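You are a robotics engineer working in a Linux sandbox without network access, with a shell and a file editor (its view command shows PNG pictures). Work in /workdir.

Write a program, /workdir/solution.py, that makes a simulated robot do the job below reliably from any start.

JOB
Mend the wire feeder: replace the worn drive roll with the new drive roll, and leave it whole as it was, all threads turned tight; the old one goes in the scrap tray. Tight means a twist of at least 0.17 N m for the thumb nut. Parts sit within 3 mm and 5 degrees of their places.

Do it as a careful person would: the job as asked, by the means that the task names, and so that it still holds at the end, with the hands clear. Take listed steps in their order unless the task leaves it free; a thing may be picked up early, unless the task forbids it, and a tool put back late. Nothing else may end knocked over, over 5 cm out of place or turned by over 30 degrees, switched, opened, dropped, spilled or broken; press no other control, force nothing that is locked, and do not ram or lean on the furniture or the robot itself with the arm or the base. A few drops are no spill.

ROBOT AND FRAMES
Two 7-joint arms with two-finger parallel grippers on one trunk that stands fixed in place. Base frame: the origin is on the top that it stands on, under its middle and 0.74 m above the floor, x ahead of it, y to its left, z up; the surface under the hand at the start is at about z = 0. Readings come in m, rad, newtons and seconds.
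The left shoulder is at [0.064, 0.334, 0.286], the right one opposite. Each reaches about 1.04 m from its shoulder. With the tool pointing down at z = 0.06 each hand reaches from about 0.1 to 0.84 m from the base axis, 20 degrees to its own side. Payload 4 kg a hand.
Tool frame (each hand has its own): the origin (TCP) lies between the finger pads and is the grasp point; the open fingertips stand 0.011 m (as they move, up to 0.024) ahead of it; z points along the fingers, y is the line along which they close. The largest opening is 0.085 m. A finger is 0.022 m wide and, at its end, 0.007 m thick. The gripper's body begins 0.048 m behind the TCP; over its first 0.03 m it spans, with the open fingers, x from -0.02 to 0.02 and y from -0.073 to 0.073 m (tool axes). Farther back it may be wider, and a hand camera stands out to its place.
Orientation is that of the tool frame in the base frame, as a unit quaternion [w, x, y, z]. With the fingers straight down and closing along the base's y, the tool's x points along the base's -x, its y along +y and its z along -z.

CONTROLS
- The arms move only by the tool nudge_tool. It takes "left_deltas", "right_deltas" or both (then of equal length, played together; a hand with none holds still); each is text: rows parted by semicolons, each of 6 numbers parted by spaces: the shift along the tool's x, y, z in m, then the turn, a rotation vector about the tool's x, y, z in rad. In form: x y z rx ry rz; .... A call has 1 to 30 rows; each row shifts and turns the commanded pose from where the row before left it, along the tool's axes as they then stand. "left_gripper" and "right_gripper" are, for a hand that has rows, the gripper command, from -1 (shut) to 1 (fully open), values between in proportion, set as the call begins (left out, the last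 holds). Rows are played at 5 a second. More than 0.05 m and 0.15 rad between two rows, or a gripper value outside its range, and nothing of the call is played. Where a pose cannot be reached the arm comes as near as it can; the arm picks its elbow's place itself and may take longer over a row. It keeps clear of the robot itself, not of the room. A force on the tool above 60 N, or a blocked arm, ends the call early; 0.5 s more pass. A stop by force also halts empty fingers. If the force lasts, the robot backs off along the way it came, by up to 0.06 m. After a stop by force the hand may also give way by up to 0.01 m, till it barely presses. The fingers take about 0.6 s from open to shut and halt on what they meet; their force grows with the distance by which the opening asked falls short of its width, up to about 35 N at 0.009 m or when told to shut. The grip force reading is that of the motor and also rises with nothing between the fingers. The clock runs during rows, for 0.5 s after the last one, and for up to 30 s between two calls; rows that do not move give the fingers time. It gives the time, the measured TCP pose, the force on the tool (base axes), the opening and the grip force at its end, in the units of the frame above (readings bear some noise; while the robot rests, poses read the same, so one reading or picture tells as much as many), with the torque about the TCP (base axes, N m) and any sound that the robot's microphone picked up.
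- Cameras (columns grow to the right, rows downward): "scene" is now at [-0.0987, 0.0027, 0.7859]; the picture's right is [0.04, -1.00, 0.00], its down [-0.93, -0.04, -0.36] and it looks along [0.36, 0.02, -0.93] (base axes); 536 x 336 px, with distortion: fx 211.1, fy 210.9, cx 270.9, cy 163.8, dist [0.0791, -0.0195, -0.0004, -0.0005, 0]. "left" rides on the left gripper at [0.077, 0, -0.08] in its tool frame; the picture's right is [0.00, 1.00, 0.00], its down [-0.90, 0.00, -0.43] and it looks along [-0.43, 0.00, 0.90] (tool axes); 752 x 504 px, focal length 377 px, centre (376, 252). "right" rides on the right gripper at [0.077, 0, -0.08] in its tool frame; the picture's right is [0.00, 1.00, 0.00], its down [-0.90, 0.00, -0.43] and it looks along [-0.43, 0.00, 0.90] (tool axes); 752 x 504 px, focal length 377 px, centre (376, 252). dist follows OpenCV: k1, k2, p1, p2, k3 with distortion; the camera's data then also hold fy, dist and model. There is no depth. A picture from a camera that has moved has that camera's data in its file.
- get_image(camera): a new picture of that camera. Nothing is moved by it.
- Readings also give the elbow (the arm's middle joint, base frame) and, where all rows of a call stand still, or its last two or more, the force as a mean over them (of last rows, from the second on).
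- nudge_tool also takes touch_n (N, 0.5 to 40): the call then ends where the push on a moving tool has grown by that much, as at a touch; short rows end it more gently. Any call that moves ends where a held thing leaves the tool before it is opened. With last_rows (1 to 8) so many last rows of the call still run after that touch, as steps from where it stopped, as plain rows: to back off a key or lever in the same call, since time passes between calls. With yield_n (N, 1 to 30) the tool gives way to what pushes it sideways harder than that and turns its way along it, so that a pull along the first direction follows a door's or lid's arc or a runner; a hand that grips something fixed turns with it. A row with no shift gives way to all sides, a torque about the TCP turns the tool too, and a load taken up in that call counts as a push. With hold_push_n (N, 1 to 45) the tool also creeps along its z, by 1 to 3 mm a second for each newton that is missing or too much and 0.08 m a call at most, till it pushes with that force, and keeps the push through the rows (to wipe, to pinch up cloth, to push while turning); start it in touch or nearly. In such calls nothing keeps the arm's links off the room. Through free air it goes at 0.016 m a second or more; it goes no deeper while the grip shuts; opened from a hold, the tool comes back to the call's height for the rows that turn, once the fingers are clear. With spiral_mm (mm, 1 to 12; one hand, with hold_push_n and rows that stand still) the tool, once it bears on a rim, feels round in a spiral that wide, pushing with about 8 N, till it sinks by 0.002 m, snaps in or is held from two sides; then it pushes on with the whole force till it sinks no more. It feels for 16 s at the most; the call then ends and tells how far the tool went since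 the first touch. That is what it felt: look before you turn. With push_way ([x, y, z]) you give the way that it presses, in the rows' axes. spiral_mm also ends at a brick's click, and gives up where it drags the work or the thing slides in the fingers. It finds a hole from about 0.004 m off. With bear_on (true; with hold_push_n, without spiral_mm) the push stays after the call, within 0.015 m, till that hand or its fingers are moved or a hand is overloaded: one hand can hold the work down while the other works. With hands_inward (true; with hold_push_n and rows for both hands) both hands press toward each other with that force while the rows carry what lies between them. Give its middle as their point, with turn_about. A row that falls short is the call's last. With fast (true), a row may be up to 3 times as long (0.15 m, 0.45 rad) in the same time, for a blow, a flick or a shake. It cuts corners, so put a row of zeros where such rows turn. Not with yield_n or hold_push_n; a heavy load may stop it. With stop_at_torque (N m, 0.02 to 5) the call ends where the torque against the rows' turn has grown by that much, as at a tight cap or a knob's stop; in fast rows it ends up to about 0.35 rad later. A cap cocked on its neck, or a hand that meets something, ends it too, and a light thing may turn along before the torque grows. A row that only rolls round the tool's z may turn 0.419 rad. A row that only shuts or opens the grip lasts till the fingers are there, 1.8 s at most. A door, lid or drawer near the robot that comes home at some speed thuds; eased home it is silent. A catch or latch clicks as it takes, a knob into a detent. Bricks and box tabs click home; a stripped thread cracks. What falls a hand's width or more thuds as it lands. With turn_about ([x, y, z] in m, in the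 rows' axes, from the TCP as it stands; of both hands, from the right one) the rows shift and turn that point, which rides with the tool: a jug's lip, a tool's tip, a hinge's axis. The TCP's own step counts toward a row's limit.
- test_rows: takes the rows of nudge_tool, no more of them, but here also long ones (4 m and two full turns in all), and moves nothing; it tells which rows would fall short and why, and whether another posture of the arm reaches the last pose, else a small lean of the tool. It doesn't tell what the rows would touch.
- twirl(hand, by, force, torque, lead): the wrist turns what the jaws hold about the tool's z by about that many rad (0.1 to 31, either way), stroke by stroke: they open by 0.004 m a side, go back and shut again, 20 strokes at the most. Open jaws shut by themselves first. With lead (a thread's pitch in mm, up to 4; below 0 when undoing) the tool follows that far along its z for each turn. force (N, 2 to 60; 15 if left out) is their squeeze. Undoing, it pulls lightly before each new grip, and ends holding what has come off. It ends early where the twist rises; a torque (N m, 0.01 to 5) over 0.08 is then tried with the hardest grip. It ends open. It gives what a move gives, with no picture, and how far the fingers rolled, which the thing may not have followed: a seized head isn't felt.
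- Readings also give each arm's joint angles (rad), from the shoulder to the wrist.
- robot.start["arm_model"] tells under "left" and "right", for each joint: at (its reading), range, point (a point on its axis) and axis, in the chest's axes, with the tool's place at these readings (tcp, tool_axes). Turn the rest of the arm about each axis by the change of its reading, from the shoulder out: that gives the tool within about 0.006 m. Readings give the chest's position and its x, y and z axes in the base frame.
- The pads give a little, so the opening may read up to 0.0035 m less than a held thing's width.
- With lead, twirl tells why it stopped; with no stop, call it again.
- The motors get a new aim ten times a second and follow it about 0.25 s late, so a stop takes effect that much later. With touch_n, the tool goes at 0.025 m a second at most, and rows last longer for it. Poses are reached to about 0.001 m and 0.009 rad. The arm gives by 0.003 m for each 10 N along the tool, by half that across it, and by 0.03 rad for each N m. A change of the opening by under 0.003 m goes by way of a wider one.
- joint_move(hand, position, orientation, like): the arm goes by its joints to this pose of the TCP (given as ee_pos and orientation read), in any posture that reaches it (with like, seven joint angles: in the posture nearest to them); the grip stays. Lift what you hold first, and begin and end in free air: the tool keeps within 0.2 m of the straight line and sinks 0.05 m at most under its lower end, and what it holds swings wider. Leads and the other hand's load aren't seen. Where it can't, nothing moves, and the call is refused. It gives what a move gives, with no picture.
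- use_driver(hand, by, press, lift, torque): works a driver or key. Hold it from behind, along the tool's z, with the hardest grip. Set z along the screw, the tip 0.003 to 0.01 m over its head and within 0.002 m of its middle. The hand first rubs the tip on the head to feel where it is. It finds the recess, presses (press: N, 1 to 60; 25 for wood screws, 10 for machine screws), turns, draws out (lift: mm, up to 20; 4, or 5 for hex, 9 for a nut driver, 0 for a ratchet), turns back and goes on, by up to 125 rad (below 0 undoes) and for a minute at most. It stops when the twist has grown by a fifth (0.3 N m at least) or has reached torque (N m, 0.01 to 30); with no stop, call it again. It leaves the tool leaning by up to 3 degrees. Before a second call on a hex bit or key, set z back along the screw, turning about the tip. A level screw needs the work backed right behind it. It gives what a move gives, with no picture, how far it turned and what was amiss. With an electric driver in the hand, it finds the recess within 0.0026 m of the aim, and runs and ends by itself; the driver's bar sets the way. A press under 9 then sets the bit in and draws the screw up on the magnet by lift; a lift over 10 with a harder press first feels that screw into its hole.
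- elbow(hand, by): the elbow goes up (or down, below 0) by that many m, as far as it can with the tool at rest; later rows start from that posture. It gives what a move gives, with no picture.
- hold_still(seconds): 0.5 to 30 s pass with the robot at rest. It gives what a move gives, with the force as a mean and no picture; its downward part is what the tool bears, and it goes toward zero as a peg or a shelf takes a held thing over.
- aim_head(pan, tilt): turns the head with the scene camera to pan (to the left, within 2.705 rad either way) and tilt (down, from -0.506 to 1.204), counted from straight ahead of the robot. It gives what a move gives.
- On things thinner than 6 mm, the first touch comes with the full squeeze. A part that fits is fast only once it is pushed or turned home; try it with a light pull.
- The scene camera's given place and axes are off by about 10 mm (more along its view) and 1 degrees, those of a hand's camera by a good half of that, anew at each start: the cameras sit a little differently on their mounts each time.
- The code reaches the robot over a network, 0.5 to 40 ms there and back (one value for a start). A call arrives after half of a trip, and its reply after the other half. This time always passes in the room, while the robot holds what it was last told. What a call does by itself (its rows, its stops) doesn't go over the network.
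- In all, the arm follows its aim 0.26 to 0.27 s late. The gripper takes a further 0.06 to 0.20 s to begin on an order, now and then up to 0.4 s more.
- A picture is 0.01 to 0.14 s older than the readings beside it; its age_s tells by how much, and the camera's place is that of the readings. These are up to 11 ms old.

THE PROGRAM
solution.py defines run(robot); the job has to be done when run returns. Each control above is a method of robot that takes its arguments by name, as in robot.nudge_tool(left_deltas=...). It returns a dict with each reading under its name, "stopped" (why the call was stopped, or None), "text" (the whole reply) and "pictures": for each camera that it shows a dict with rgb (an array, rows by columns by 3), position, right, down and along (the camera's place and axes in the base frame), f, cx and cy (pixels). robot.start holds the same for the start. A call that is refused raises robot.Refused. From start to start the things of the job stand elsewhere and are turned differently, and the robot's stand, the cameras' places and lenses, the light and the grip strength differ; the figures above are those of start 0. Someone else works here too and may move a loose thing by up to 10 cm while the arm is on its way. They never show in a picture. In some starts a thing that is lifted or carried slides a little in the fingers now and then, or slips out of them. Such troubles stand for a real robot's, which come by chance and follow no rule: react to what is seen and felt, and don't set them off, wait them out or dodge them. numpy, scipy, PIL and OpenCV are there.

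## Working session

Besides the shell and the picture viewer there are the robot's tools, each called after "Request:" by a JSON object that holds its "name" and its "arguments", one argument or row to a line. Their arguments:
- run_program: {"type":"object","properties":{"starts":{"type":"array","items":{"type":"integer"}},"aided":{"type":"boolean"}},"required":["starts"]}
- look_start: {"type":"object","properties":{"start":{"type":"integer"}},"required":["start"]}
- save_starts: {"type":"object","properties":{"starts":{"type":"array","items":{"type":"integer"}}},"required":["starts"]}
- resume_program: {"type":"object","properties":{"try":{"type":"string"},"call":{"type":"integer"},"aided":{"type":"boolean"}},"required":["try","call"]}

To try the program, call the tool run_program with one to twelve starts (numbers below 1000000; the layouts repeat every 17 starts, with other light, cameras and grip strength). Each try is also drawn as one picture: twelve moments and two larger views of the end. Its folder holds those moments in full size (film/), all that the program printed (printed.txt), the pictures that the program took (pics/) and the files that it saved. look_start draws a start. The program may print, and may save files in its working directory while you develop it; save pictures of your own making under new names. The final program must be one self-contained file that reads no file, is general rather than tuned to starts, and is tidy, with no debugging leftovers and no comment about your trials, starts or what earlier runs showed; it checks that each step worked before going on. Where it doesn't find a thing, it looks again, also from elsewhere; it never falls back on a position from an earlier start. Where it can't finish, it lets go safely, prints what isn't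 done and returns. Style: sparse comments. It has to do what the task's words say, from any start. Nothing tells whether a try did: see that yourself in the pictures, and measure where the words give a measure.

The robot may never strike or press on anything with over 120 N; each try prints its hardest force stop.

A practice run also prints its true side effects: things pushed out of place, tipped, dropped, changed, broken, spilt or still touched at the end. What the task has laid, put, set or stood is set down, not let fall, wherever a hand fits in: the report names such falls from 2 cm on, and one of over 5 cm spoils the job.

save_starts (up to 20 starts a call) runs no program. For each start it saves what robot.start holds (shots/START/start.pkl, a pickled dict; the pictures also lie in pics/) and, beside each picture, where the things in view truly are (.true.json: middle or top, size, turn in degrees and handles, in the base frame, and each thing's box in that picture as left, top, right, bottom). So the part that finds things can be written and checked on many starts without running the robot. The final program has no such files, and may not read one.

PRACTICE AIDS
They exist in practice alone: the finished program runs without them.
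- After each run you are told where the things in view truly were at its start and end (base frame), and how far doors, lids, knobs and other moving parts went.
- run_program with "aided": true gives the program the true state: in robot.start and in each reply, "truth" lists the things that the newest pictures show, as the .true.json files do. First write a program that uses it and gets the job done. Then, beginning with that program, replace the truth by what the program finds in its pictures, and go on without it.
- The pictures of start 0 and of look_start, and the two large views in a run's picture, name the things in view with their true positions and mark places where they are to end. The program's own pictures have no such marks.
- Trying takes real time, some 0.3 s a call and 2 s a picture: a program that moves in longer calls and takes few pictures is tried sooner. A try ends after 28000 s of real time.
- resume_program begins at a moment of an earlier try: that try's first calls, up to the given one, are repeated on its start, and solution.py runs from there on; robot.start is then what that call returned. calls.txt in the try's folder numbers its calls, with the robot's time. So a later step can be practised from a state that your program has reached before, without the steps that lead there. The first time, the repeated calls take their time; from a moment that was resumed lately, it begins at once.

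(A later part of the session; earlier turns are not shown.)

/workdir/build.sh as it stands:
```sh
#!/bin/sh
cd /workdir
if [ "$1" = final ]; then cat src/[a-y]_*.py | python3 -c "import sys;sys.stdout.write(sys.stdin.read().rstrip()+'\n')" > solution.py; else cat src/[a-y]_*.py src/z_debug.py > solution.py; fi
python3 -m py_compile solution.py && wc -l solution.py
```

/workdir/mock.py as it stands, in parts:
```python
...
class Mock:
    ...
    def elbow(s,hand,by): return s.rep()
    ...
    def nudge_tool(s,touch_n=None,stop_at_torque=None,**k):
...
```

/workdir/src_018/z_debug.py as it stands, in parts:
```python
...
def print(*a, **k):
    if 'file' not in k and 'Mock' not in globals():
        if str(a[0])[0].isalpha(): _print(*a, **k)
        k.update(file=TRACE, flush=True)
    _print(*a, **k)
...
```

Request:
{"name": "resume_program", "arguments": {
  "try": "018_start37",
  "call": 8,
  "aided": true
}}

```text
start 37: the program crashed; ended at 37 s after 3 calls; force stops 0; side effects: none; picture: runs/022_start37/film.png
truly, at the start (base frame, m): new drive roll middle [0.456, 0.108, 0.006], turned -148.0 degrees; spacer collar middle [0.332, 0.163, 0.06], turned -135.0 degrees; bearing bridge middle [0.332, 0.163, 0.072], turned -135.0 degrees; thumb nut middle [0.371, 0.202, 0.085], turned -135.0 degrees; thumb nut middle [0.293, 0.124, 0.085], turned -135.0 degrees; worn drive roll middle [0.332, 0.163, 0.048], turned -135.0 degrees; scrap top [0.149, -0.021, 0.004], turned -132.0 degrees; leaflet middle [0.542, -0.043, 0.133], turned -139.0 degrees; scrap tray middle [0.149, -0.021, 0.015], turned -132.0 degrees
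truly, at the end (base frame, m): new drive roll middle [0.456, 0.108, 0.006], turned -148.0 degrees; bearing bridge middle [0.332, 0.163, 0.072], turned -135.0 degrees; thumb nut middle [0.371, 0.202, 0.085], turned -135.0 degrees; thumb nut middle [0.293, 0.124, 0.085], turned -135.0 degrees; worn drive roll middle [0.332, 0.163, 0.048], turned -135.0 degrees; scrap top [0.149, -0.021, 0.004], turned -132.0 degrees
clock: 22.1
left_ee_pos: [0.4005, 0.3431, 0.401]
left_orientation: [0.001, 1.0, 0.018, 0.003]
left_wrist_force: [0.0, -0.1, -0.1]
left_mean force: [0.06, 0.29, 0.18]
left_moment: [0.0, -0.01, 0.02]
left_gripper_width: 0.0853
left_grip_force: 0.1
left_joint angles: [2.372, -0.052, 2.435, 1.518, 0.031, 1.578, 0.026]
left_elbow: [0.0823, 0.3291, 0.7048]
right_ee_pos: [-0.121, -0.6402, 0.3602]
right_orientation: [-0.001, 0.999, -0.05, 0.0]
right_wrist_force: [0.0, 0.0, 0.1]
right_mean force: [-0.24, 0.15, -0.25]
right_moment: [-0.02, 0.02, 0.02]
right_gripper_width: 0.0854
right_grip_force: 0.0
right_joint angles: [-0.061, -0.532, 1.435, 1.595, 0.527, 1.62, 1.403]
right_elbow: [-0.1453, -0.3273, 0.6522]
left joints allow a turn about the tool's z of: [2.967, -2.967]
chest position: [-0.0001, -0.0003, 0.2857]
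chest axes: [[1.0, 0.0, 0.0], [0.0, 1.0, 0.0], [0.0, 0.0, 1.0]]
head pan, tilt: [0.36, 1.089]
clock: 28.9
left_ee_pos: [0.401, 0.343, 0.4013]
left_orientation: [0.0, 1.0, 0.019, 0.005]
left_wrist_force: [-0.7, 0.0, 0.1]
left_moment: [0.02, -0.03, -0.02]
left_gripper_width: 0.0853
left_grip_force: 0.0
left_joint angles: [2.264, -0.052, 2.316, 1.522, 0.038, 1.574, 0.017]
left_elbow: [0.0836, 0.3322, 0.7053]
right_ee_pos: [-0.121, -0.6402, 0.3602]
right_orientation: [-0.001, 0.999, -0.05, 0.0]
right_wrist_force: [-0.4, 0.6, -0.6]
right_moment: [-0.01, -0.01, -0.03]
right_gripper_width: 0.0854
right_grip_force: 0.1
right_joint angles: [-0.061, -0.532, 1.435, 1.595, 0.527, 1.62, 1.403]
right_elbow: [-0.1453, -0.3273, 0.6522]
chest position: [-0.0001, -0.0003, 0.2857]
chest axes: [[1.0, 0.0, 0.0], [0.0, 1.0, 0.0], [0.0, 0.0, 1.0]]
head pan, tilt: [0.36, 1.089]
30.5 [2.264, -0.052, 2.316, 1.522, 0.038, 1.574, 0.017]
37.0 [2.178, -0.054, 2.217, 1.524, 0.047, 1.573, 0.005]
Traceback (most recent call last):
  File "solution.py", line 1853, in run
    raise SystemError('end of experiment')
SystemError: end of experiment
```

```bash
cd /workdir && ./build.sh final && cat >> solution.py <<'E'

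def run(robot):
    np.set_printoptions(suppress=True, precision=3, linewidth=200)
    r = robot.start
    def jm(p, like):
        r = robot.joint_move(hand='left', position=p, orientation=[0, 1, 0, 0], like=like)
        print(p, like, r['clock'], r['left_joint angles'], r['left_ee_pos'])
    def nd():
        r = robot.nudge_tool(left_deltas='0.02 0 0 0 0 0; -0.02 0 0 0 0 0')
        print('nudge', r['clock'], r['left_joint angles'])
    jm([0.48, 0.33, 0.35], [0, 0.3, 0, 1.4, 0, 1.45, 0])
    nd()
    jm([0.28, 0.33, 0.35], [0, -0.22, 0, 1.9, 0, 1.45, 0])
    nd()
    jm([0.48, 0.33, 0.35], [2.8, -0.3, 2.8, 1.4, 0, 1.45, 0])
    nd()
    jm([0.48, 0.33, 0.35], [0, 0.3, 0, 1.4, 0, 1.45, 0])
    nd()
    jm([0.48, 0.33, 0.35], [2.8, -0.3, 2.8, 1.4, 0, 1.45, 0])
    r = robot.elbow(hand='left', by=0.02); print('elbow', r['clock'], r['left_joint angles'])
    jm([0.48, 0.33, 0.35], [0, 0.3, 0, 1.4, 0, 1.45, 0])
    nd()
    raise SystemError('end of experiment')
E
```

```text
1842 solution.py
```

Request:
{"name": "resume_program", "arguments": {
  "try": "018_start37",
  "call": 8,
  "aided": true
}}

```text
start 37: the program crashed; ended at 72 s after 12 calls; force stops 0; side effects: none; picture: runs/023_start37/film.png
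truly, at the start (base frame, m): new drive roll middle [0.456, 0.108, 0.006], turned -148.0 degrees; spacer collar middle [0.332, 0.163, 0.06], turned -135.0 degrees; bearing bridge middle [0.332, 0.163, 0.072], turned -135.0 degrees; thumb nut middle [0.371, 0.202, 0.085], turned -135.0 degrees; thumb nut middle [0.293, 0.124, 0.085], turned -135.0 degrees; worn drive roll middle [0.332, 0.163, 0.048], turned -135.0 degrees; scrap top [0.149, -0.021, 0.004], turned -132.0 degrees; leaflet middle [0.542, -0.043, 0.133], turned -139.0 degrees; scrap tray middle [0.149, -0.021, 0.015], turned -132.0 degrees
truly, at the end (base frame, m): new drive roll middle [0.456, 0.108, 0.006], turned -148.0 degrees; bearing bridge middle [0.332, 0.163, 0.072], turned -135.0 degrees; thumb nut middle [0.371, 0.202, 0.085], turned -135.0 degrees; thumb nut middle [0.293, 0.124, 0.085], turned -135.0 degrees; worn drive roll middle [0.332, 0.163, 0.048], turned -135.0 degrees; scrap top [0.149, -0.021, 0.004], turned -132.0 degrees
[0.48, 0.33, 0.35] [0, 0.3, 0, 1.4, 0, 1.45, 0] 29.0 [2.929, -0.257, 2.936, 1.428, 0.052, 1.463, 0.009] [0.4795, 0.3305, 0.3498]
nudge 29.9 [2.817, -0.265, 2.779, 1.431, 0.094, 1.463, -0.037]
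[0.28, 0.33, 0.35] [0, -0.22, 0, 1.9, 0, 1.45, 0] 37.8 [0.017, -0.225, 0.016, 1.913, 0.003, 1.449, 0.0] [0.2801, 0.3297, 0.3496]
nudge 38.7 [0.017, -0.223, 0.017, 1.911, 0.003, 1.45, 0.003]
[0.48, 0.33, 0.35] [2.8, -0.3, 2.8, 1.4, 0, 1.45, 0] 46.3 [2.704, -0.276, 2.62, 1.436, 0.138, 1.464, -0.086] [0.4799, 0.3298, 0.3496]
nudge 47.2 [2.613, -0.291, 2.484, 1.44, 0.18, 1.468, -0.129]
[0.48, 0.33, 0.35] [0, 0.3, 0, 1.4, 0, 1.45, 0] 54.6 [-0.003, 0.255, -0.002, 1.422, 0.002, 1.459, 0.003] [0.48, 0.3301, 0.35]
nudge 55.5 [-0.005, 0.26, -0.002, 1.417, -0.002, 1.466, 0.007]
[0.48, 0.33, 0.35] [2.8, -0.3, 2.8, 1.4, 0, 1.45, 0] 63.1 [2.707, -0.272, 2.628, 1.44, 0.133, 1.459, -0.079] [0.4801, 0.3299, 0.3497]
elbow 63.9 [2.705, -0.272, 2.627, 1.44, 0.133, 1.459, -0.079]
[0.48, 0.33, 0.35] [0, 0.3, 0, 1.4, 0, 1.45, 0] 71.5 [0.01, 0.258, 0.019, 1.419, -0.005, 1.464, 0.01] [0.48, 0.3302, 0.3499]
nudge 72.4 [0.01, 0.257, 0.019, 1.421, -0.005, 1.463, 0.01]
Traceback (most recent call last):
  File "solution.py", line 1865, in run
    raise SystemError('end of experiment')
SystemError: end of experiment
```

```bash
cd /workdir && head -14 runs/018_start32/calls.log | cut -c1-200; echo ...; awk '$1>=367 && $1<=392' runs/018_start32/calls.log | grep -v get_i | cut -c1-260; grep -n "spot_leaflet\|unwind" runs/018_start32/trace.txt
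```

```text
1 1.1 aim_h pan=-0.449 tilt=1.2 p[537.6 78.8 288.1] F[0.2, -0.6, 0.4] M0.0 w85.2 q[ 0.3 0.6 -0.5 1.1 0.3 1.5 2.5] e[0.29 0.28 0.63]
2 1.1 get_i camera=scene
3 5.1 elbow hand=right by=0.0847 p[ 440.1 -319.3 294.6] F[-0.2, 0.6, 0.7] M0.02 w85.4 q[-0.4 0.2 -0.6 1.7 0.1 1.3 3. ] e[ 0.14 -0.38 0.69]
4 5.1 test_ deltas=25
5 11.1 nudge deltas=27 p[ 399.5 -320.9 399.4] F[0.08, 0.04, -0.08] M0.0 w85.4 q[-0.2 0.1 -0.2 1.5 0. 1.6 -0. ] e[ 0.08 -0.34 0.71]
6 12.5 joint hand=right position=[0.4 -0.321 0.399] orientation=[-0.001 1 0.016 0.002] like=.. p[ 399.5 -320.8 399.5] F[-0.1, 0.1, -0.2] M0.02 w85.4 q[-0. 0.1 -0.1 1.5 0. 1.6 0. ] e[ 0.08 -0.34 0.7 ]
7 12.5 test_ deltas=18
8 17.1 nudge deltas=20 p[ 35.3 -688.7 355.6] F[-0.73, 0.07, 0.1] M0.0 w85.4 q[-1. 0.1 0.8 1.6 -0.1 1.5 0.1] e[ 0.08 -0.38 0.7 ]
9 17.1 test_ deltas=19
10 24.0 nudge deltas=30 gripper=1 p[346.8 1.5 308.2] F[-0.9, -0.1, -0.1] M0.03 w85.2 q[ 0.6 0. -0.1 2. -0.3 0.7 -1. ] e[0.07 0.33 0.71]
11 26.8 nudge deltas=11 gripper=1 p[321.6 1.1 261. ] F[0.08, -0.08, -0.26] M0.0 w85.2 q[ 0.6 0. -0.1 2.2 -0.6 0.4 -1.3] e[0.07 0.33 0.71]
12 26.8 get_i camera=left
13 26.8 test_ deltas=7
14 29.6 nudge deltas=9 p[265.3 -93.7 160. ] F[-0.17, -0.16, -0.18] M0.01 w85.2 q[ 1.2 0.5 0.1 1.7 -0.1 1. -2. ] e[0.14 0.13 0.65]
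...
368 701.1 elbow hand=left by=0.0214 p[263. -92.6 151.9] F[-0.9, 0.2, 1.0] M0.01 w37.4 q[ 1. 0.5 -0.2 1.7 -3. -0.9 2.7] e[0.19 0.15 0.65]
369 701.1 test_ deltas=8
370 703.7 nudge deltas=10 gripper=-0.0894 p[ 208.1 -221.5 75.9] F[-0.17, -0.27, -0.09] M0.0 w38.4 q[ 1. 0.9 -0.5 1.3 -2.6 -1. 2.5] e[0.24 0.05 0.55]
372 705.5 nudge deltas=4 p[ 211.4 -221.4 48.7] F[0.0, -0.26, -0.02] M-0.01 w38.4 q[ 1. 1. -0.5 1.3 -2.6 -1. 2.5] e[0.25 0.04 0.53]
373 707.2 nudge deltas=6 touch_n=4 p[ 212.3 -220.9 27.5] F[-0.2, 0.3, 0.2] M-0.03 w38.4 q[ 1. 1. -0.5 1.4 -2.6 -0.9 2.5] e[0.24 0.04 0.52]
375 708.9 nudge deltas=2 gripper=-1 p[ 212.1 -221. 27.9] F[-0.03, -0.13, 0.67] M0.01 w24.7 q[ 1. 1. -0.5 1.4 -2.6 -0.9 2.5] e[0.24 0.03 0.52]
376 711.7 nudge deltas=11 touch_n=5 p[ 211.9 -219.8 60.5] F[-0.4, -0.7, -0.2] M-0.01 w24.7 q[ 1. 0.9 -0.6 1.3 -2.6 -1. 2.5] e[0.24 0.04 0.53]
378 713.8 elbow hand=left by=0.0256 p[ 212.1 -219.9 60.5] F[0.5, -0.5, -0.7] M-0.01 w24.7 q[ 1.2 0.9 -0.1 1.3 -3.1 -0.9 2.8] e[0.17 0.03 0.56]
379 713.8 test_ deltas=17
380 718.0 nudge deltas=18 p[222.5 -53.9 134.1] F[0.04, 0.28, -0.34] M0.0 w24.7 q[ 0.8 0.5 -0.5 1.9 -2.8 -0.8 1.2] e[0.21 0.18 0.65]
382 719.6 nudge deltas=3 p[223.5 -52.3 118.7] F[0.11, 0.17, -0.64] M-0.03 w24.7 q[ 0.8 0.5 -0.5 1.9 -2.8 -0.8 1.2] e[0.21 0.18 0.65]
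383 721.4 nudge deltas=6 touch_n=5 p[223.9 -52.5 110.3] F[0.7, 0.4, 1.3] M-0.02 w24.7 q[ 0.8 0.6 -0.5 1.9 -2.8 -0.8 1.2] e[0.21 0.17 0.64] stopped in row 6 (left hand): the force on the tool changed by as much as w
384 722.2 nudge deltas=1 p[223.9 -52.5 110.3] F[2.2, 0.5, 2.6] M-0.04 w24.7 q[ 0.8 0.6 -0.5 1.9 -2.8 -0.8 1.2] e[0.21 0.17 0.64]
385 727.2 nudge deltas=27 stop_at_torque=0.12 p[221.9 -54.2 109.5] F[-0.8, 1.4, -3.7] M-0.03 w24.7 q[ 0.4 1.4 -1.8 1.9 -1.8 -1.8 3.1] e[0.44 0.16 0.36] stopped in row 21 (left hand): the arm was blocked (upper arm on something | left hand out of reach, approac
386 728.8 nudge deltas=5 p[221.9 -54.2 109.5] F[0.02, -1.28, -8.13] M0.04 w24.7 q[ 0.5 1.4 -1.8 1.9 -1.8 -1.8 3.1] e[0.44 0.16 0.34]
387 729.5 nudge deltas=1 p[221.9 -54.2 109.5] F[0.3, 0.1, -4.8] M-0.03 w24.7 q[ 0.5 1.4 -1.8 1.9 -1.8 -1.8 3.1] e[0.44 0.16 0.34]
388 730.7 nudge deltas=2 gripper=-0.207 p[221.3 -54.4 102.9] F[-0.1, 0.2, -0.7] M-0.05 w33.1 q[ 0.5 1.4 -1.8 1.9 -1.8 -1.8 3.1] e[0.44 0.16 0.34]
389 734.7 nudge deltas=17 p[223.4 -53.1 103. ] F[0.25, -0.17, -0.09] M0.03 w33.1 q[ 0.5 0.9 -1.2 1.9 -2.2 -1.1 0.2] e[0.35 0.19 0.56]
390 735.9 nudge deltas=2 gripper=-1 p[222.9 -52.8 103.1] F[-1.02, 0.77, 0.38] M0.04 w24.0 q[ 0.5 0.9 -1.2 1.9 -2.2 -1.1 0.2] e[0.35 0.19 0.56]
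391 740.1 nudge deltas=20 stop_at_torque=0.12 p[222.2 -53.5 102.8] F[-5.1, -0.1, 0.2] M0.01 w24.0 q[ 0.5 1.6 -2.1 1.9 -1.7 -2.1 3.1] e[0.43 0.13 0.26] | left hand out of reach, approached as far as the arm can: row 16 (row 16: joint 6, 7 at its end (1 is at th
392 741.9 nudge deltas=2 gripper=-0.207 p[224.2 -53. 102.9] F[0.1, -0.8, -0.2] M0.03 w34.1 q[ 0.5 1.6 -2.1 1.9 -1.7 -2. 3.1] e[0.43 0.13 0.26]
3:2 1 spot_leaflet v2 <247.9 -90.5 0.0 y-46.7 t0.0> -> [<391.4 -11.5 0.0 y-36.4 t0.0> 0.974] 
4:2 1 unwind 
5:8 17 unwind 
10:25 42 spot_leaflet v2 <262.1 -92.6 0.0 y-45.0 t0.0> -> [<405.6 -13.5 0.0 y-36.4 t0.0> 0.974] 
```

```bash
cd /workdir && awk '$1>=296 && $1<=316' runs/018_start1/calls.log | grep -v get_i | cut -c1-260; grep -n "spot_leaflet\|unwind\|DROP\|FOUND\|explore" runs/018_start1/trace.txt
```

```text
296 598.6 nudge deltas=27 gripper=0.271 p[144.8 155.7 76. ] F[-0.15, 0.31, -0.02] M0.01 w54.3 q[ 0.8 0.4 -0.3 2.4 0.1 0.6 2.8] e[0.18 0.21 0.67]
298 600.3 nudge deltas=4 p[139. 162.2 49.2] F[0.2, 0.05, -0.62] M0.03 w54.3 q[ 0.8 0.5 -0.3 2.4 0.2 0.5 2.7] e[0.21 0.18 0.65]
299 602.0 nudge deltas=6 touch_n=4 p[136. 167.8 26.7] F[0.0, -0.6, 0.6] M0.01 w54.3 q[ 0.8 0.6 -0.3 2.5 0.3 0.4 2.6] e[0.22 0.16 0.63]
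301 603.8 nudge deltas=2 gripper=-1 p[136.2 167.6 26.8] F[0.39, 0.26, 0.37] M0.01 w39.2 q[ 0.8 0.6 -0.3 2.5 0.3 0.4 2.6] e[0.22 0.16 0.63]
302 606.1 nudge deltas=9 touch_n=5 p[135.3 166. 51.8] F[0.6, 0.6, -1.9] M-0.01 w39.2 q[ 0.8 0.5 -0.4 2.4 0.2 0.5 2.7] e[0.21 0.19 0.65]
304 606.1 test_ deltas=23
305 610.8 nudge deltas=24 p[308.6 250.7 64.2] F[-1.1, -1.2, 0.1] M-0.07 w38.6 q[ 0. 0.5 -0.1 2.3 -0.2 0.6 2.4] e[0.25 0.33 0.66] stopped in row 15 (left hand): the arm was blocked (hand on something outsi
306 610.8 test_ deltas=12
307 612.3 nudge deltas=13 p[288.5 265.4 73.6] F[-0.4, 0.4, -1.8] M0.06 w38.6 q[-0.1 0.5 -0. 2.3 -0.4 0.6 2.3] e[0.25 0.35 0.66] stopped in row 6 (left hand): the arm was blocked (hand on something outsid
308 612.3 test_ deltas=7
309 613.6 nudge deltas=8 p[293.2 284.3 78.4] F[-13.0, -3.8, -10.7] M0.02 w38.6 q[-0.2 0.5 -0.1 2.3 -0.3 0.7 2.5] e[0.25 0.37 0.66] stopped in row 4 (left hand): the arm was blocked (hand on something outsid
310 613.6 test_ deltas=15
311 617.1 nudge deltas=30 p[299.1 284.4 79.9] F[-3.7, -1.5, 2.5] M-0.19 w38.6 q[ 0.5 0.4 0.5 2.4 -0.4 0.6 0.7] e[0.21 0.25 0.67] stopped in row 15 (left hand): the force on the tool passed its limit at 63
312 617.1 test_ deltas=15
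313 619.5 nudge deltas=16 p[290.2 289.3 60.9] F[0.0, -0.4, -0.3] M-0.01 w38.5 q[ 0.9 0.6 0.9 2.4 -0.7 0.5 -0.1] e[0.2 0.15 0.64] stopped in row 10 (left hand): the arm was blocked (hand on something outsi
314 621.5 nudge deltas=16 touch_n=4 p[290.5 289. 39.1] F[-0.7, 0.1, 0.9] M-0.04 w38.5 q[ 0.8 0.6 0.8 2.5 -0.8 0.5 -0. ] e[0.23 0.16 0.63] stopped in row 8 (left hand): the force on the tool changed by as much as w
315 622.7 nudge deltas=2 gripper=0.188 p[290.5 289.1 39.1] F[-0.41, 0.28, 0.23] M-0.02 w51.0 q[ 0.8 0.6 0.8 2.5 -0.8 0.5 -0. ] e[0.23 0.16 0.63]
316 624.4 nudge deltas=6 p[294.8 284.3 86.9] F[-0.23, -0.06, 0.53] M0.0 w51.4 q[ 1. 0.5 1. 2.4 -0.6 0.6 -0.2] e[0.17 0.16 0.65]
3:2 1 spot_leaflet v2 <274.1 -96.3 0.0 y-47.6 t0.0> -> [<439.5 44.7 0.0 y-51.4 t0.0> 0.953] 
4:2 1 unwind 
5:8 20 unwind 
10:25 44 spot_leaflet v2 <261.7 -91.1 0.0 y135.0 t0.0> -> [<-114.2 -270.6 0.0 y133.4 t0.0> 0.856] 
20:32 54 FOUND new roll at <326.7 -20.1 6.0 y-135.0 t0.0>
31:89 204 DROP first thumb nut at <55.6 -0.1 110.1 y-81.6 t1.1>
53:100 218 FOUND first thumb nut at <55.1 0.0 93.8 y-135.0 t0.0>
84:201 438 DROP bridge at <-53.1 -41.5 103.3 y7.4 t0.2>
104:212 450 FOUND bridge at <-122.6 -109.7 5.0 y27.8 t0.0>
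114:223 471 DROP collar at <100.1 -122.6 27.4 y-125.3 t0.3>
156:244 508 FOUND collar at <100.4 -123.7 6.0 y-135.0 t0.0>
181:277 567 DROP new roll at <201.8 -97.5 50.6 y-89.1 t9.8>
194:285 578 FOUND new roll at <205.3 -99.5 6.0 y-135.0 t0.0>
207:294 589 FOUND new roll at <277.1 -93.2 6.0 y-135.0 t0.0>
```

View /workdir/runs/018_start32/film.png

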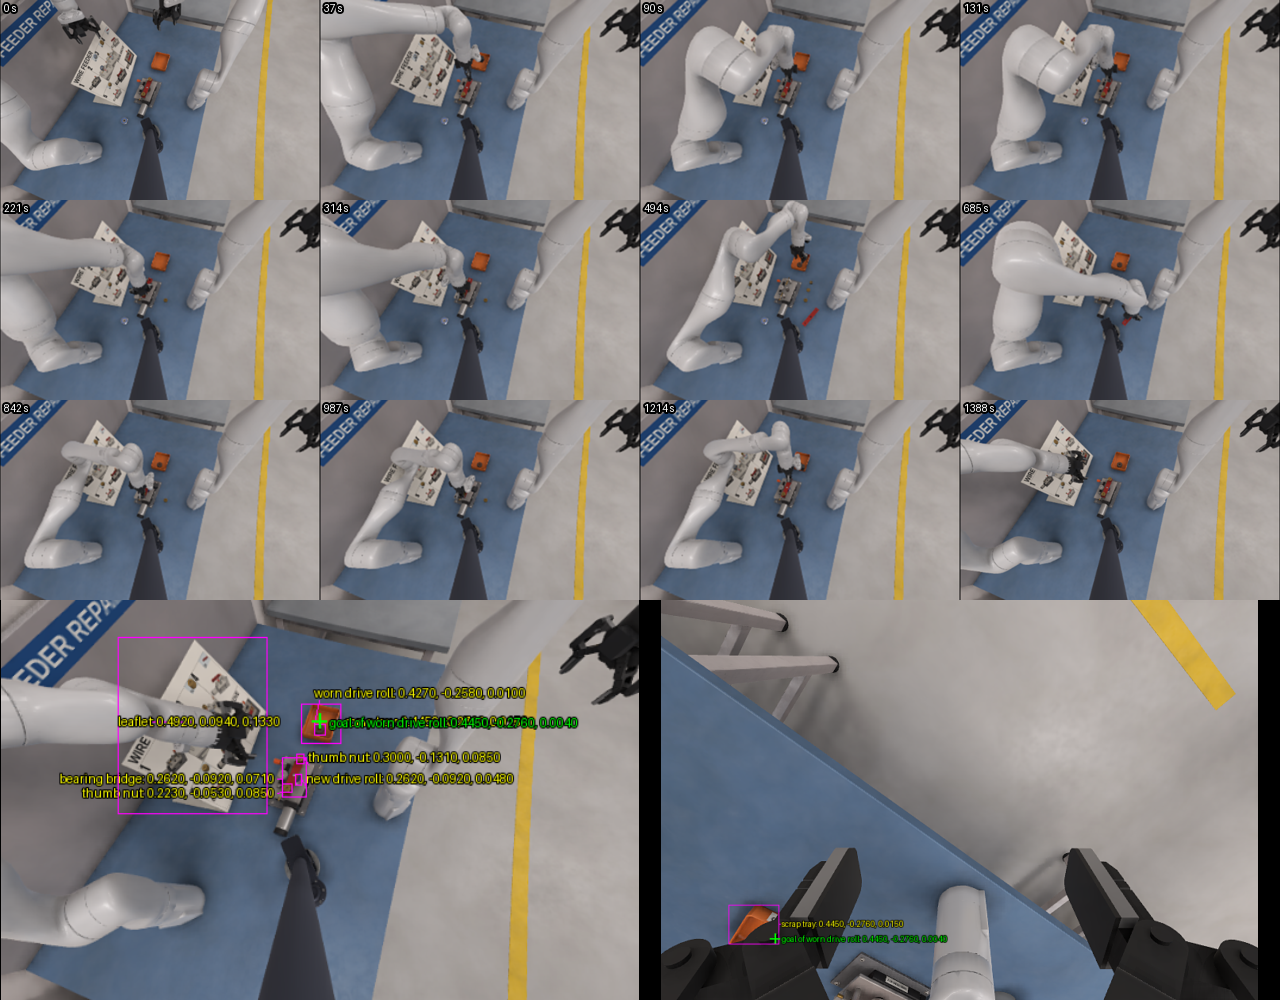

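```bash
cd /workdir && head -12 runs/018_start1/trace.txt; for f in runs/01[68]_start*/trace.txt; do echo $f $(grep -h "spot_feeder\|calibrate" $f | sed 's/.*-> //' | tr '\n' ' '); done | cut -c1-230; cat src/c_vision.py
```

```text
2 1 spot_feeder v2 -> [<274.1 -96.3 0.0 y-47.6 t0.0> 0.841] 
2 1 spot_tray v2 -> [<452.6 -275.1 0.0 y140.9 t0.0> 0.922] 
2 1 spot_leaflet v2 <274.1 -96.3 0.0 y-47.6 t0.0> -> [<439.5 44.7 0.0 y-51.4 t0.0> 0.953] 
2 1 unwind 
8 20 unwind 
12 29 look_at (274 -96 50) 0.33 [] -> v12 
12 29 spot_feeder v12 -> [<272.1 -73.6 0.0 y130.8 t0.0> 0.826] 
25 44 calibrate [v15 v18 v21 v25] <-4.9 9.9 1.0 y0.0 t0.1> <260.9 -89.3 0.0 y134.5 t0.0> [[brass25 <55.0 0.0 87.6 y0.0 t0.0>] [brass25 <-55.0 0.0 87.6 y0.0 t0.0>] [red26 <0.0 0.0 71.5 y0.0 t0.0>]] -> [<-4.9 8.6 -3.0 y-0.3 t0.3> <261.7 -91.1 0.0 y135.0 t0.0> 0.711] 
25 44 spot_tray v2 -> [<440.1 -269.9 0.0 y140.9 t0.0> 0.922] 
25 44 spot_leaflet v2 <261.7 -91.1 0.0 y135.0 t0.0> -> [<-114.2 -270.6 0.0 y133.4 t0.0> 0.856] 
25 44 find new roll
29 52   look_at (41 141 10) 0.3 -> v29 
runs/016_start20/trace.txt [<348.5 160.4 0.0 y-136.9 t0.0> 0.906] [<340.8 167.3 0.0 y-135.0 t0.0> 0.939] [<4.0 0.9 -1.4 y-0.5 t0.8> <331.6 162.1 0.0 y-134.9 t0.0> 0.837]
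runs/016_start24/trace.txt [<236.0 -203.7 0.0 y-45.2 t0.0> 0.861] [<219.2 -192.3 0.0 y-46.2 t0.0> 0.939] [<3.5 -6.6 -9.7 y0.1 t0.2> <226.3 -199.0 0.0 y-45.1 t0.0> 0.877]
runs/016_start37/trace.txt [<326.3 159.5 0.0 y-137.3 t0.0> 0.919] [<324.0 169.3 0.0 y-135.3 t0.0> 0.97] [<-0.5 -3.1 -1.1 y-0.1 t0.6> <331.9 162.6 0.0 y-135.0 t0.0> 0.836]
runs/016_start40/trace.txt [<338.6 173.1 0.0 y-134.9 t0.0> 0.906] [<332.3 168.5 0.0 y-137.3 t0.0> 0.946] [<1.5 -1.2 -5.9 y-0.4 t0.2> <331.6 163.2 0.0 y-135.0 t0.0> 0.872]
runs/016_start41/trace.txt [<236.7 -200.5 0.0 y-47.3 t0.0> 0.912] [<226.6 -191.7 0.0 y-46.4 t0.0> 0.937] [<0.8 3.2 -10.1 y-0.1 t0.5> <226.8 -198.4 0.0 y-45.1 t0.0> 0.864]
runs/016_start45/trace.txt [<341.1 -161.1 0.0 y-46.7 t0.0> 0.817] [<337.9 -156.8 0.0 y-43.4 t0.0> 0.95] [<5.6 3.3 -0.5 y0.0 t0.6> <332.6 -162.2 0.0 y-45.1 t0.0> 0.829]
runs/016_start46/trace.txt [<397.3 226.3 0.0 y-134.8 t0.0> 0.854] [<399.9 229.6 0.0 y-134.4 t0.0> 0.891] [<-2.9 2.8 -6.6 y-0.2 t0.8> <402.7 233.6 0.0 y-134.8 t0.0> 0.859]
runs/016_start47/trace.txt [<254.9 -76.0 0.0 y-45.1 t0.0> 0.918] [<265.3 -76.2 0.0 y-45.2 t0.0> 0.927] [<4.5 7.6 5.3 y-0.0 t0.4> <262.6 -91.9 0.0 y-44.9 t0.0> 0.823]
runs/016_start48/trace.txt [<227.7 -223.9 0.0 y-90.5 t0.0> 0.916] [<217.5 -205.0 0.0 y-91.2 t0.0> 0.965] [<1.6 -0.8 -10.5 y-0.2 t0.1> <219.1 -199.7 0.0 y-90.1 t0.0> 0.869]
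runs/016_start49/trace.txt [<246.5 -88.9 0.0 y-46.1 t0.0> 0.876] [<259.4 -94.6 0.0 y-46.0 t0.0> 0.93] [<2.9 -1.1 -0.5 y0.1 t0.5> <261.8 -92.8 0.0 y-45.1 t0.0> 0.85]
runs/016_start50/trace.txt [<269.3 -170.8 0.0 y-44.0 t0.0> 0.895] [<261.5 -170.6 0.0 y-45.0 t0.0> 0.974] [<-1.5 1.7 2.1 y0.3 t0.5> <261.0 -163.5 0.0 y-45.1 t0.0> 0.861]
runs/016_start51/trace.txt [<217.6 -154.5 0.0 y-88.9 t0.0> 0.957] [<215.9 -149.6 0.0 y-89.9 t0.0> 1] [<-1.9 4.1 3.8 y0.1 t0.5> <220.1 -150.4 0.0 y-89.9 t0.0> 0.802]
runs/018_start1/trace.txt [<274.1 -96.3 0.0 y-47.6 t0.0> 0.841] [<272.1 -73.6 0.0 y130.8 t0.0> 0.826] [<-4.9 8.6 -3.0 y-0.3 t0.3> <261.7 -91.1 0.0 y135.0 t0.0> 0.711]
runs/018_start10/trace.txt [<262.4 -177.4 0.0 y-42.0 t0.0> 0.839] [<263.0 -159.3 0.0 y-41.8 t0.0> 0.944] [<5.1 1.8 1.8 y0.6 t0.2> <261.0 -162.1 0.0 y-44.9 t0.0> 0.856]
runs/018_start12/trace.txt [<413.0 225.1 0.0 y-134.5 t0.0> 0.886] [<404.9 227.9 0.0 y-134.5 t0.0> 0.896] [<-1.8 3.1 2.1 y-0.4 t0.5> <402.2 232.8 0.0 y-135.0 t0.0> 0.857]
runs/018_start14/trace.txt [<198.9 -216.8 0.0 y-91.1 t0.0> 0.911] [<203.5 -201.5 0.0 y-92.3 t0.0> 0.965] [<5.6 4.6 5.7 y0.1 t0.7> <219.3 -199.6 0.0 y-90.0 t0.0> 0.835]
runs/018_start16/trace.txt [<247.2 -153.9 0.0 y-46.7 t0.0> 0.832] [<254.5 -168.3 0.0 y-44.5 t0.0> 0.947] [<-4.7 1.2 -5.7 y-0.5 t1.2> <260.9 -163.0 0.0 y-44.9 t0.0> 0.879]
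runs/018_start2/trace.txt [<232.4 -156.0 0.0 y-43.7 t0.0> 0.893] [<230.9 -122.4 0.0 y-47.3 t0.0> 0.94] [<2.8 3.4 -6.4 y-0.4 t0.4> <226.7 -127.9 0.0 y-45.0 t0.0> 0.815]
runs/018_start32/trace.txt [<247.9 -90.5 0.0 y-46.7 t0.0> 0.812] [<267.1 -91.6 0.0 y-47.0 t0.0> 0.917] [<-2.1 7.7 -12.5 y0.1 t0.7> <262.1 -92.6 0.0 y-45.0 t0.0> 0.825]
runs/018_start37/trace.txt [<326.4 159.6 0.0 y-137.3 t0.0> 0.919] [<323.3 169.1 0.0 y-135.4 t0.0> 0.97] [<-0.6 -3.2 -1.0 y-0.0 t0.6> <331.8 162.4 0.0 y-135.1 t0.0> 0.83]
runs/018_start4/trace.txt [<347.4 169.6 0.0 y-136.6 t0.0> 0.901] [<324.6 158.1 0.0 y-135.6 t0.0> 0.947] [<-7.8 -2.2 -4.0 y-0.2 t0.1> <332.6 163.5 0.0 y-135.0 t0.0> 0.859]
runs/018_start5/trace.txt [<274.2 -90.1 0.0 y-46.1 t0.0> 0.923] [<266.2 -99.1 0.0 y-47.0 t0.0> 0.962] [<2.1 5.8 7.3 y-0.2 t0.2> <262.3 -92.4 0.0 y-45.0 t0.0> 0.847]
runs/018_start6/trace.txt [<314.4 163.3 0.0 y-133.8 t0.0> 0.853] [<328.6 153.0 0.0 y-137.9 t0.0> 0.975] [<-6.8 1.5 16.0 y-0.0 t0.7> <332.2 162.0 0.0 y-135.0 t0.0> 0.833]
runs/018_start9/trace.txt [<208.1 -153.6 0.0 y-90.8 t0.0> 0.921] [<216.9 -143.9 0.0 y-90.3 t0.0> 1] [<-2.7 -1.2 -2.4 y-0.4 t0.5> <220.7 -150.2 0.0 y-89.9 t0.0> 0.852]
# ---------------------------------------------------------------- vision

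def camera_pose(picture):
    axes = np.c_[picture["right"], picture["down"], picture["along"]]
    return frame(picture["position"], turn(turn_vector(axes)))


def fringed(patches, fringe):
    """Those of the patches that have much of the fringe mask round them."""
    labels, count = ndimage.label(patches)
    rims = ndimage.grey_dilation(labels, 7) * ~patches
    fringe_sizes = np.bincount(rims[fringe], minlength=count + 1)
    rim_sizes = np.bincount(rims.ravel(), minlength=count + 1)
    return patches & (fringe_sizes > 0.12 * (rim_sizes + 1))[labels]


class View:
    """One picture: its camera, its colour classes and what of the hand is in front of it."""

    def __init__(self, picture, mount=None, fingers=()):
        self.given = camera_pose(picture)
        self.mount = np.eye(4) if mount is None else mount
        self.fingers = list(fingers)
        self.focal = np.array([picture["f"], picture.get("fy", picture["f"])])
        self.centre = np.array([picture["cx"], picture["cy"]]) - 0.5
        self.bend = np.asarray(picture.get("dist", (0, 0)))[:2]
        self.rgb = cv2.GaussianBlur(picture["rgb"].astype(np.float32), (0, 0), 0.7)
        self.masks = self.classify()

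    def classify(self):
        """Colour classes, with the blue mat as the reference for cast and brightness."""
        cool = np.log((self.rgb[..., 2] + 6) / (self.rgb[..., 0] + 6))
        lit = self.rgb[..., 2] > 45
        mode = np.percentile(cool[lit], 92)
        for _ in range(10):
            mat = lit & (np.abs(cool - mode) < 0.08)
            mode = np.median(cool[mat])
        glare = self.rgb[..., :2].min(-1) > 243
        self.rgb *= np.float32((70, 95, 128)) / np.median(self.rgb[mat], axis=0)
        r, g, b = np.moveaxis(self.rgb + 6, -1, 0)
        warm, yellow = np.log(r / g), np.log(g / b)
        glare |= np.minimum(r, g) > 210
        brass = (yellow > np.where(g > 200, 0.05, 0.12)) & (warm < 0.55 * yellow) & (g > 25)
        blue = (yellow < -0.44) & (warm + yellow < -0.8) & (b > 50)
        return {
            "glare": glare,
            "mat": (np.abs(warm + yellow + 0.6) < 0.21) & (np.abs(warm - yellow) < 0.15) & (b > 45),
            "paper": (r > 115) & (warm + yellow > -0.36),
            "blue": blue | fringed((yellow < -0.27) & (b > 175) & ~blue, r > 155),
            "red": (warm > 0.25) & (yellow < 0.25 * warm - 0.05) & (r > 40),
            "brass": brass | fringed(glare & ~brass, brass),
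            "orange": (warm > 0.25) & (yellow > 0.22) & (warm > 0.55 * yellow) & (r > 50),
            "rust": (warm > 0.09) & (warm < 0.45) & (yellow > 0.2 * warm) & (yellow < 1.2 * warm)
                    & (yellow < 0.33) & (r < 150),
        }

    @property
    def pose(self):
        return self.given @ self.mount

    @property
    def eye(self):
        return self.pose[:3, 3]

    def stretch(self, xy):
        r2 = (xy ** 2).sum(-1, keepdims=True).clip(0, 3)
        return 1 + self.bend[0] * r2 + self.bend[1] * r2 ** 2

    def project(self, points, pose=None):
        p = apply(inverse(self.pose if pose is None else pose), points)
        xy = p[..., :2] / np.maximum(p[..., 2:], 1e-3)
        return xy * self.stretch(xy) * self.focal + self.centre

    def rays(self, pixels):
        xy = bent = (np.asarray(pixels) - self.centre) / self.focal
        for _ in range(6):
            xy = bent / self.stretch(xy)
        return unit(np.concatenate([xy, np.ones_like(xy[..., :1])], -1)) @ self.pose[:3, :3].T

    def on_level(self, pixels, z):
        rays = self.rays(pixels)
        return self.eye + rays * (z - self.eye[2]) / np.minimum(rays[..., 2:], -1e-3)

    def scale(self, point):
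        """Pixels per metre at a point."""
        return self.focal[0] / max(apply(inverse(self.pose), point)[2], 0.02)

    def inside(self, pixels, margin=0):
        size = np.array(self.rgb.shape[1::-1])
        return ((pixels >= margin) & (pixels <= size - 1 - margin)).all(-1)

    def shows(self, colour, points, outside=0.5):
        pixels = np.moveaxis(self.project(points)[..., ::-1], -1, 0)
        return ndimage.map_coordinates(np.float32(self.masks[colour]), pixels, order=1, cval=outside)

    def sees(self, points, solids, slack=1.1 * MM):
        way = points - self.eye
        nearest = depth(solids + self.fingers, self.eye, unit(way))
        return self.inside(self.project(points), 3) & (nearest > norm(way, axis=-1) - slack)

    def blobs(self, colour, explained=(), least=6):
        """Pixel lists of the patches of one colour that none of the given solids covers."""
        mask = self.masks[colour].copy()
        pixels = np.argwhere(mask)
        covered = np.isfinite(depth(explained, self.eye, self.rays(pixels[:, ::-1])))
        mask[tuple(pixels[covered].T)] = False
        labels, _ = ndimage.label(ndimage.binary_dilation(mask, iterations=2))
        labels *= mask
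        sizes = np.bincount(labels.ravel())
        return [np.argwhere(labels == i)[:, ::-1] for i in np.argsort(-sizes)[:20]
                if i and sizes[i] >= least]

    def match_edges(self, points, ways, reach):
        """For model edge points: normals in the picture, matched pixels, and which were found."""
        pixels = self.project(points)
        normals = unit(self.project(points + ways * 1e-4) - pixels)[:, ::-1] * (1, -1)
        steps = np.arange(-reach - 1, reach + 1.01, 0.25)
        probes = np.float32(pixels[:, None] + normals[:, None] * steps[:, None])
        strips = cv2.remap(self.rgb, probes[..., 0], probes[..., 1], cv2.INTER_CUBIC,
                           borderMode=cv2.BORDER_REPLICATE)
        slope = ndimage.gaussian_filter1d(strips, 2, axis=1, order=1, mode="nearest") * 4
        grey = slope.mean(2, keepdims=True)
        strength = norm(slope - 0.5 * grey, axis=2)
        peaks = (strength == ndimage.maximum_filter1d(strength, 5, axis=1)) & (np.abs(steps) < reach)
        merit = peaks * (strength > 2.5) * np.sqrt(strength) * np.exp(-(steps / reach) ** 2)
        best = merit.argmax(1)
        return normals, pixels + normals * steps[best, None], merit.max(1) > 0


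def spread_flat(places, points):
    """The points at each of many (x, y, yaw) places."""
    x, y, yaw = places.T[:, :, None]
    c, s = np.cos(yaw), np.sin(yaw)
    u, v, z = points.T
    return np.stack([x + c * u - s * v, y + s * u + c * v, z + 0 * x], -1)


def match_pattern(view, pattern, starts, spread):
    """Best place on the bench for a pattern of (colour, weight, points), and its score of 0 to 1."""
    def score(places):
        total = 0
        for colour, weight, points in pattern:
            share = view.shows(colour, spread_flat(places, points)).mean(1)
            total = total + (weight * share if weight > 0 else -weight * (1 - share))
        return total / sum(abs(weight) for _, weight, _ in pattern)

    if not len(starts):
        return None, 0.0
    starts = np.array(starts)
    results = []
    for start in starts[np.argsort(-score(starts))[:6]]:
        offset, value = anneal(lambda d: score(start + d), spread, 10, 90)
        results.append((flat(*(start + offset)), value))
    return max(results, key=lambda result: result[1])


def patch(xs, ys, z, counts=(9, 5)):
    return grid(np.linspace(*xs, counts[0]), np.linspace(*ys, counts[1]), [z]) * MM


def outline(x, y, z):
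    return np.vstack([patch((-x, x), (-y, y), z, (12, 2)), patch((-x, x), (-y, y), z, (2, 10))])


def spot_feeder(view):
    pattern = [
        ("red", 3, np.vstack([patch((12 * s, 36 * s), (-9, 9), 76, (5, 4)) for s in (-1, 1)])),
        ("red", -1, patch((-40, 40), (-26, 26), 72, (9, 2))),
        ("brass", 2, np.vstack([circle(8 * MM, 92 * MM, 10, x * MM)[0] for x in (-55, 55)])),
        ("orange", 1, patch((41, 47), (82, 95), 44, (2, 3))),
        ("mat", -1, outline(90, 56, 4)),
        ("mat", -1, patch((-180, -105), (-32, -12), 35)),
        ("mat", 2, np.vstack([patch((-90, 110), (-90, -90), 0, (12, 1)),
                              patch((125, 150), (-60, 60), 0, (2, 6))])),
    ]
    starts = [(*view.on_level(blob.mean(0), 0.075)[:2], yaw)
              for blob in view.blobs("red") for yaw in np.arange(0, 2 * np.pi, 0.1)]
    return match_pattern(view, pattern, starts, (0.008, 0.008, 0.08))


def spot_tray(view):
    pattern = [("orange", 1, patch((-45, 45), (-30, 30), 15)), ("orange", 1, outline(67, 52, 29)),
               ("orange", -1, outline(75, 60, 29)), ("mat", -2, outline(66, 51, 28))]
    starts = [(*view.on_level(blob.mean(0), 0.015)[:2], yaw)
              for blob in view.blobs("orange", least=40) for yaw in np.arange(0, np.pi, 0.15)]
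    return match_pattern(view, pattern, starts, (0.015, 0.015, 0.1))


def spot_leaflet(view, feeder):
    rim = np.vstack([patch((-200, 200), (6, 6), 0, (20, 1)), patch((-203, 203), (6, 140), 0, (2, 8))])
    around = np.vstack([patch((-200, 200), (-10, -10), 0, (20, 1)),
                        apply(SHEET, patch((-222, 222), (0, 60), 0, (2, 6)))])
    face = apply(SHEET, patch((-200, 200), (10, 285), 0, (9, 7)))
    pattern = [("paper", 1, face), ("mat", -1, face), ("paper", 1, apply(SHEET, rim)),
               ("mat", 1.5, around)]
    span = np.arange(-0.5, 0.5, 0.02)
    starts = grid(span, span, np.arange(-0.9, 0.91, 0.15)) + (*feeder[:2, 3], yaw_of(feeder))
    return match_pattern(view, pattern, starts, (0.015, 0.015, 0.08))


def spot_wall(view, feeder):
    """The wall stands along the mat's far edge, behind the feeder."""
    pixels = np.argwhere(ndimage.binary_opening(view.masks["mat"], iterations=2))[:, ::-1]
    back = apply(inverse(feeder), view.on_level(pixels, 0))[:, 1]
    counts, limits = np.histogram(back, np.arange(0.2, 2, 0.01))
    return feeder @ frame(Y * (limits[np.argmax(counts < 10)] - 0.01))


def spot_specks(view, solids):
    """Places of small, contrasty things on the mat, the likeliest first."""
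    grey = np.log(view.rgb[..., 0] + 20)
    detail = cv2.GaussianBlur(np.abs(grey - ndimage.median_filter(grey, 13)), (0, 0), 2.0)
    share = cv2.GaussianBlur(np.float32(view.masks["mat"] | view.masks["blue"]), (0, 0), 6.0)
    detail *= np.clip((share - 0.3) / 0.4, 0, 1)
    peaks = np.argwhere((detail == ndimage.maximum_filter(detail, 7)) & (detail > 0.04))
    peaks = peaks[np.argsort(-detail[tuple(peaks.T)])]
    points = view.on_level(peaks[:, ::-1], 0.01)
    return points[view.sees(points, solids) & (norm(points, axis=1) < 0.9) & (points[:, 0] > -0.1)]


def nudged(offset):
    return frame(offset[:3], turn(offset[3:]))


def fit_edges(views, model, spread, reaches):
    """Fit an offset vector so that the model's edges meet those in the pictures.

    model(offset, view) gives the camera's pose and the thing's pose, edges and hiding solids.
    Returns the offset and the share of the visible edge points that agree with it.
    """
    spread = np.asarray(spread, float)
    scaled = np.zeros(len(spread))

    def misses(trial):
        gaps = []
        for view, points, normals, found in matches:
            camera, pose = model(trial * spread, view)[:2]
            gaps.append(((view.project(apply(pose, points), camera) - found) * normals).sum(1))
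        return np.concatenate(gaps)

    for reach in reaches:
        matches, count = [], 0
        for view in views:
            camera, pose, (points, ways), own, others = model(scaled * spread, view)
            seen_at = view.pose @ inverse(camera) @ pose
            shown = view.sees(apply(seen_at, points), placed(own, seen_at) + others)
            if shown.any():
                normals, found, ok = view.match_edges(apply(seen_at, points[shown]),
                                                      ways[shown] @ seen_at[:3, :3].T, reach)
                matches.append((view, points[shown][ok], normals[ok], found[ok]))
                count += shown.sum()
        if count < 12:
            return scaled * spread, 0.0
        for _ in range(4):
            weights = 1 / np.sqrt(1 + (misses(scaled) / (0.25 * reach)) ** 2)
            scaled = least_squares(lambda x: np.r_[0.5 * weights * misses(x), x], scaled,
                                   method="lm", max_nfev=60).x
    return scaled * spread, (np.abs(misses(scaled)) < 1.2).sum() / count


def rough_mount(views, feeder):
    """Mount and feeder place under which the two nuts appear where each picture shows them."""
    marks = np.array([(-55, 0, 93), (55, 0, 93), (0, 0, 76.5)]) * MM
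    pattern = [("red", 1, np.vstack([patch((10 * s, 34 * s), (-12, 12), 76.5) for s in (-1, 1)])),
               ("brass", 2, np.vstack([circle(r * MM, 93 * MM, 16, x * MM)[0]
                                       for x in (-55, 55) for r in (6, 9, 11, 12)]))]
    seen = [view.project(apply(match_pattern(view, pattern, [(*feeder[:2, 3], yaw_of(feeder))],
                                             (0.01, 0.01, 0.05))[0], marks)) for view in views]
    spread = np.r_[[0.004] * 3, [0.008] * 3, 0.02, 0.02, 0.1]

    def misses(scaled):
        offset = scaled * spread
        points = apply(feeder @ flat(*offset[6:]), marks)
        gaps = [view.project(points, view.given @ nudged(offset[:6])) - pixels
                for view, pixels in zip(views, seen)]
        return np.r_[np.ravel(gaps) / 3, scaled]

    offset = least_squares(misses, np.zeros(9), loss="soft_l1").x * spread
    return nudged(offset[:6]), feeder @ flat(*offset[6:])


def calibrate(views, mount, feeder, fitted):
    """Fit the camera's mount and the feeder's place to several pictures of it."""
    solids = FEEDER + [solid for shape, seat in fitted for solid in placed(shape.solids, seat)]
    lines = [solid.edges(5 * MM) for solid in (BASE_PLATE, TOP_PLATE, IDLER)]
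    lines += [(apply(seat, shape.edges[0]), shape.edges[1]) for shape, seat in fitted]
    edges = tuple(map(np.vstack, zip(*lines)))

    def model(offset, view):
        return view.given @ mount @ nudged(offset[:6]), feeder @ flat(*offset[6:]), edges, solids, []

    spread = np.r_[[0.004] * 3, [0.008] * 3, 0.01, 0.01, 0.05]
    offset, agreement = fit_edges(views, model, spread, (10, 7, 5, 3, 3, 2))
    return mount @ nudged(offset[:6]), feeder @ flat(*offset[6:]), agreement


def shifted(pose, offsets, axes):
    """The pose after each of many shifts and turns about its origin, given in these axes."""
    poses = np.tile(pose, (len(offsets), 1, 1))
    poses[:, :3, 3] += offsets[:, :3] @ axes.T
    poses[:, :3, :3] = turn(offsets[:, 3:] @ axes.T) @ pose[:3, :3]
    return poses


def overlap(shape, views, point, others):
    """A batched score of poses near a point: how well the part covers the pixels of its colour."""
    twins = placed([solid for solid in others if solid.colour == shape.colour], np.eye(4), MM)
    samples = []
    for view in views:
        half = (shape.radius + 12 * MM) * view.scale(point)
        span = np.linspace(-half, half, 34 if shape.is_round else 50)
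        pixels = np.rint(grid(span, span) + view.project(point)).astype(int)
        pixels = pixels[view.inside(pixels)]
        rays = view.rays(pixels)
        shown, glare = (view.masks[name][pixels[:, 1], pixels[:, 0]] for name in (shape.colour, "glare"))
        stray = shown & np.isinf(depth(twins, view.eye, rays))
        samples.append((view.eye, rays, depth(others + view.fingers, view.eye, rays), shown | glare, stray))

    def score(poses):
        right, wrong = 0, 1
        for eye, rays, limit, shown, stray in samples:
            origin, ways = (eye - poses[:, None, :3, 3]) @ poses[:, :3, :3], rays @ poses[:, :3, :3]
            reach = depth(shape.solids, origin, ways)
            covers = (reach < limit + 2 * MM) & shape.coloured(
                origin + ways * np.minimum(reach, 9)[..., None])
            right = right + (covers & stray).sum(1)
            wrong = wrong + (stray & ~covers).sum(1) + 0.6 * (covers & ~shown).sum(1)
        return right / (right + wrong)

    return score


def fit_part(shape, views, guess, spread, others, axes=np.eye(3)):
    """The part's pose near a guess, and how well colours and edges bear it out (0 to 1)."""
    score = overlap(shape, views, guess[:3, 3], others)
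    offset, _ = anneal(lambda trials: score(shifted(guess, trials, axes)), spread, 9, 72)
    results = []
    for start in (guess, shifted(guess, offset[None], axes)[0]):
        def model(trial, view):
            return view.pose, shifted(start, trial[None], axes)[0], shape.edges, shape.solids, others

        offset, agreement = fit_edges(views, model, spread, (6, 4, 3, 2, 2))
        pose = shifted(start, offset[None], axes)
        results.append((pose[0], np.sqrt(agreement * score(pose)[0])))
    return results[int(results[1][1] > results[0][1] + 0.01)]
```

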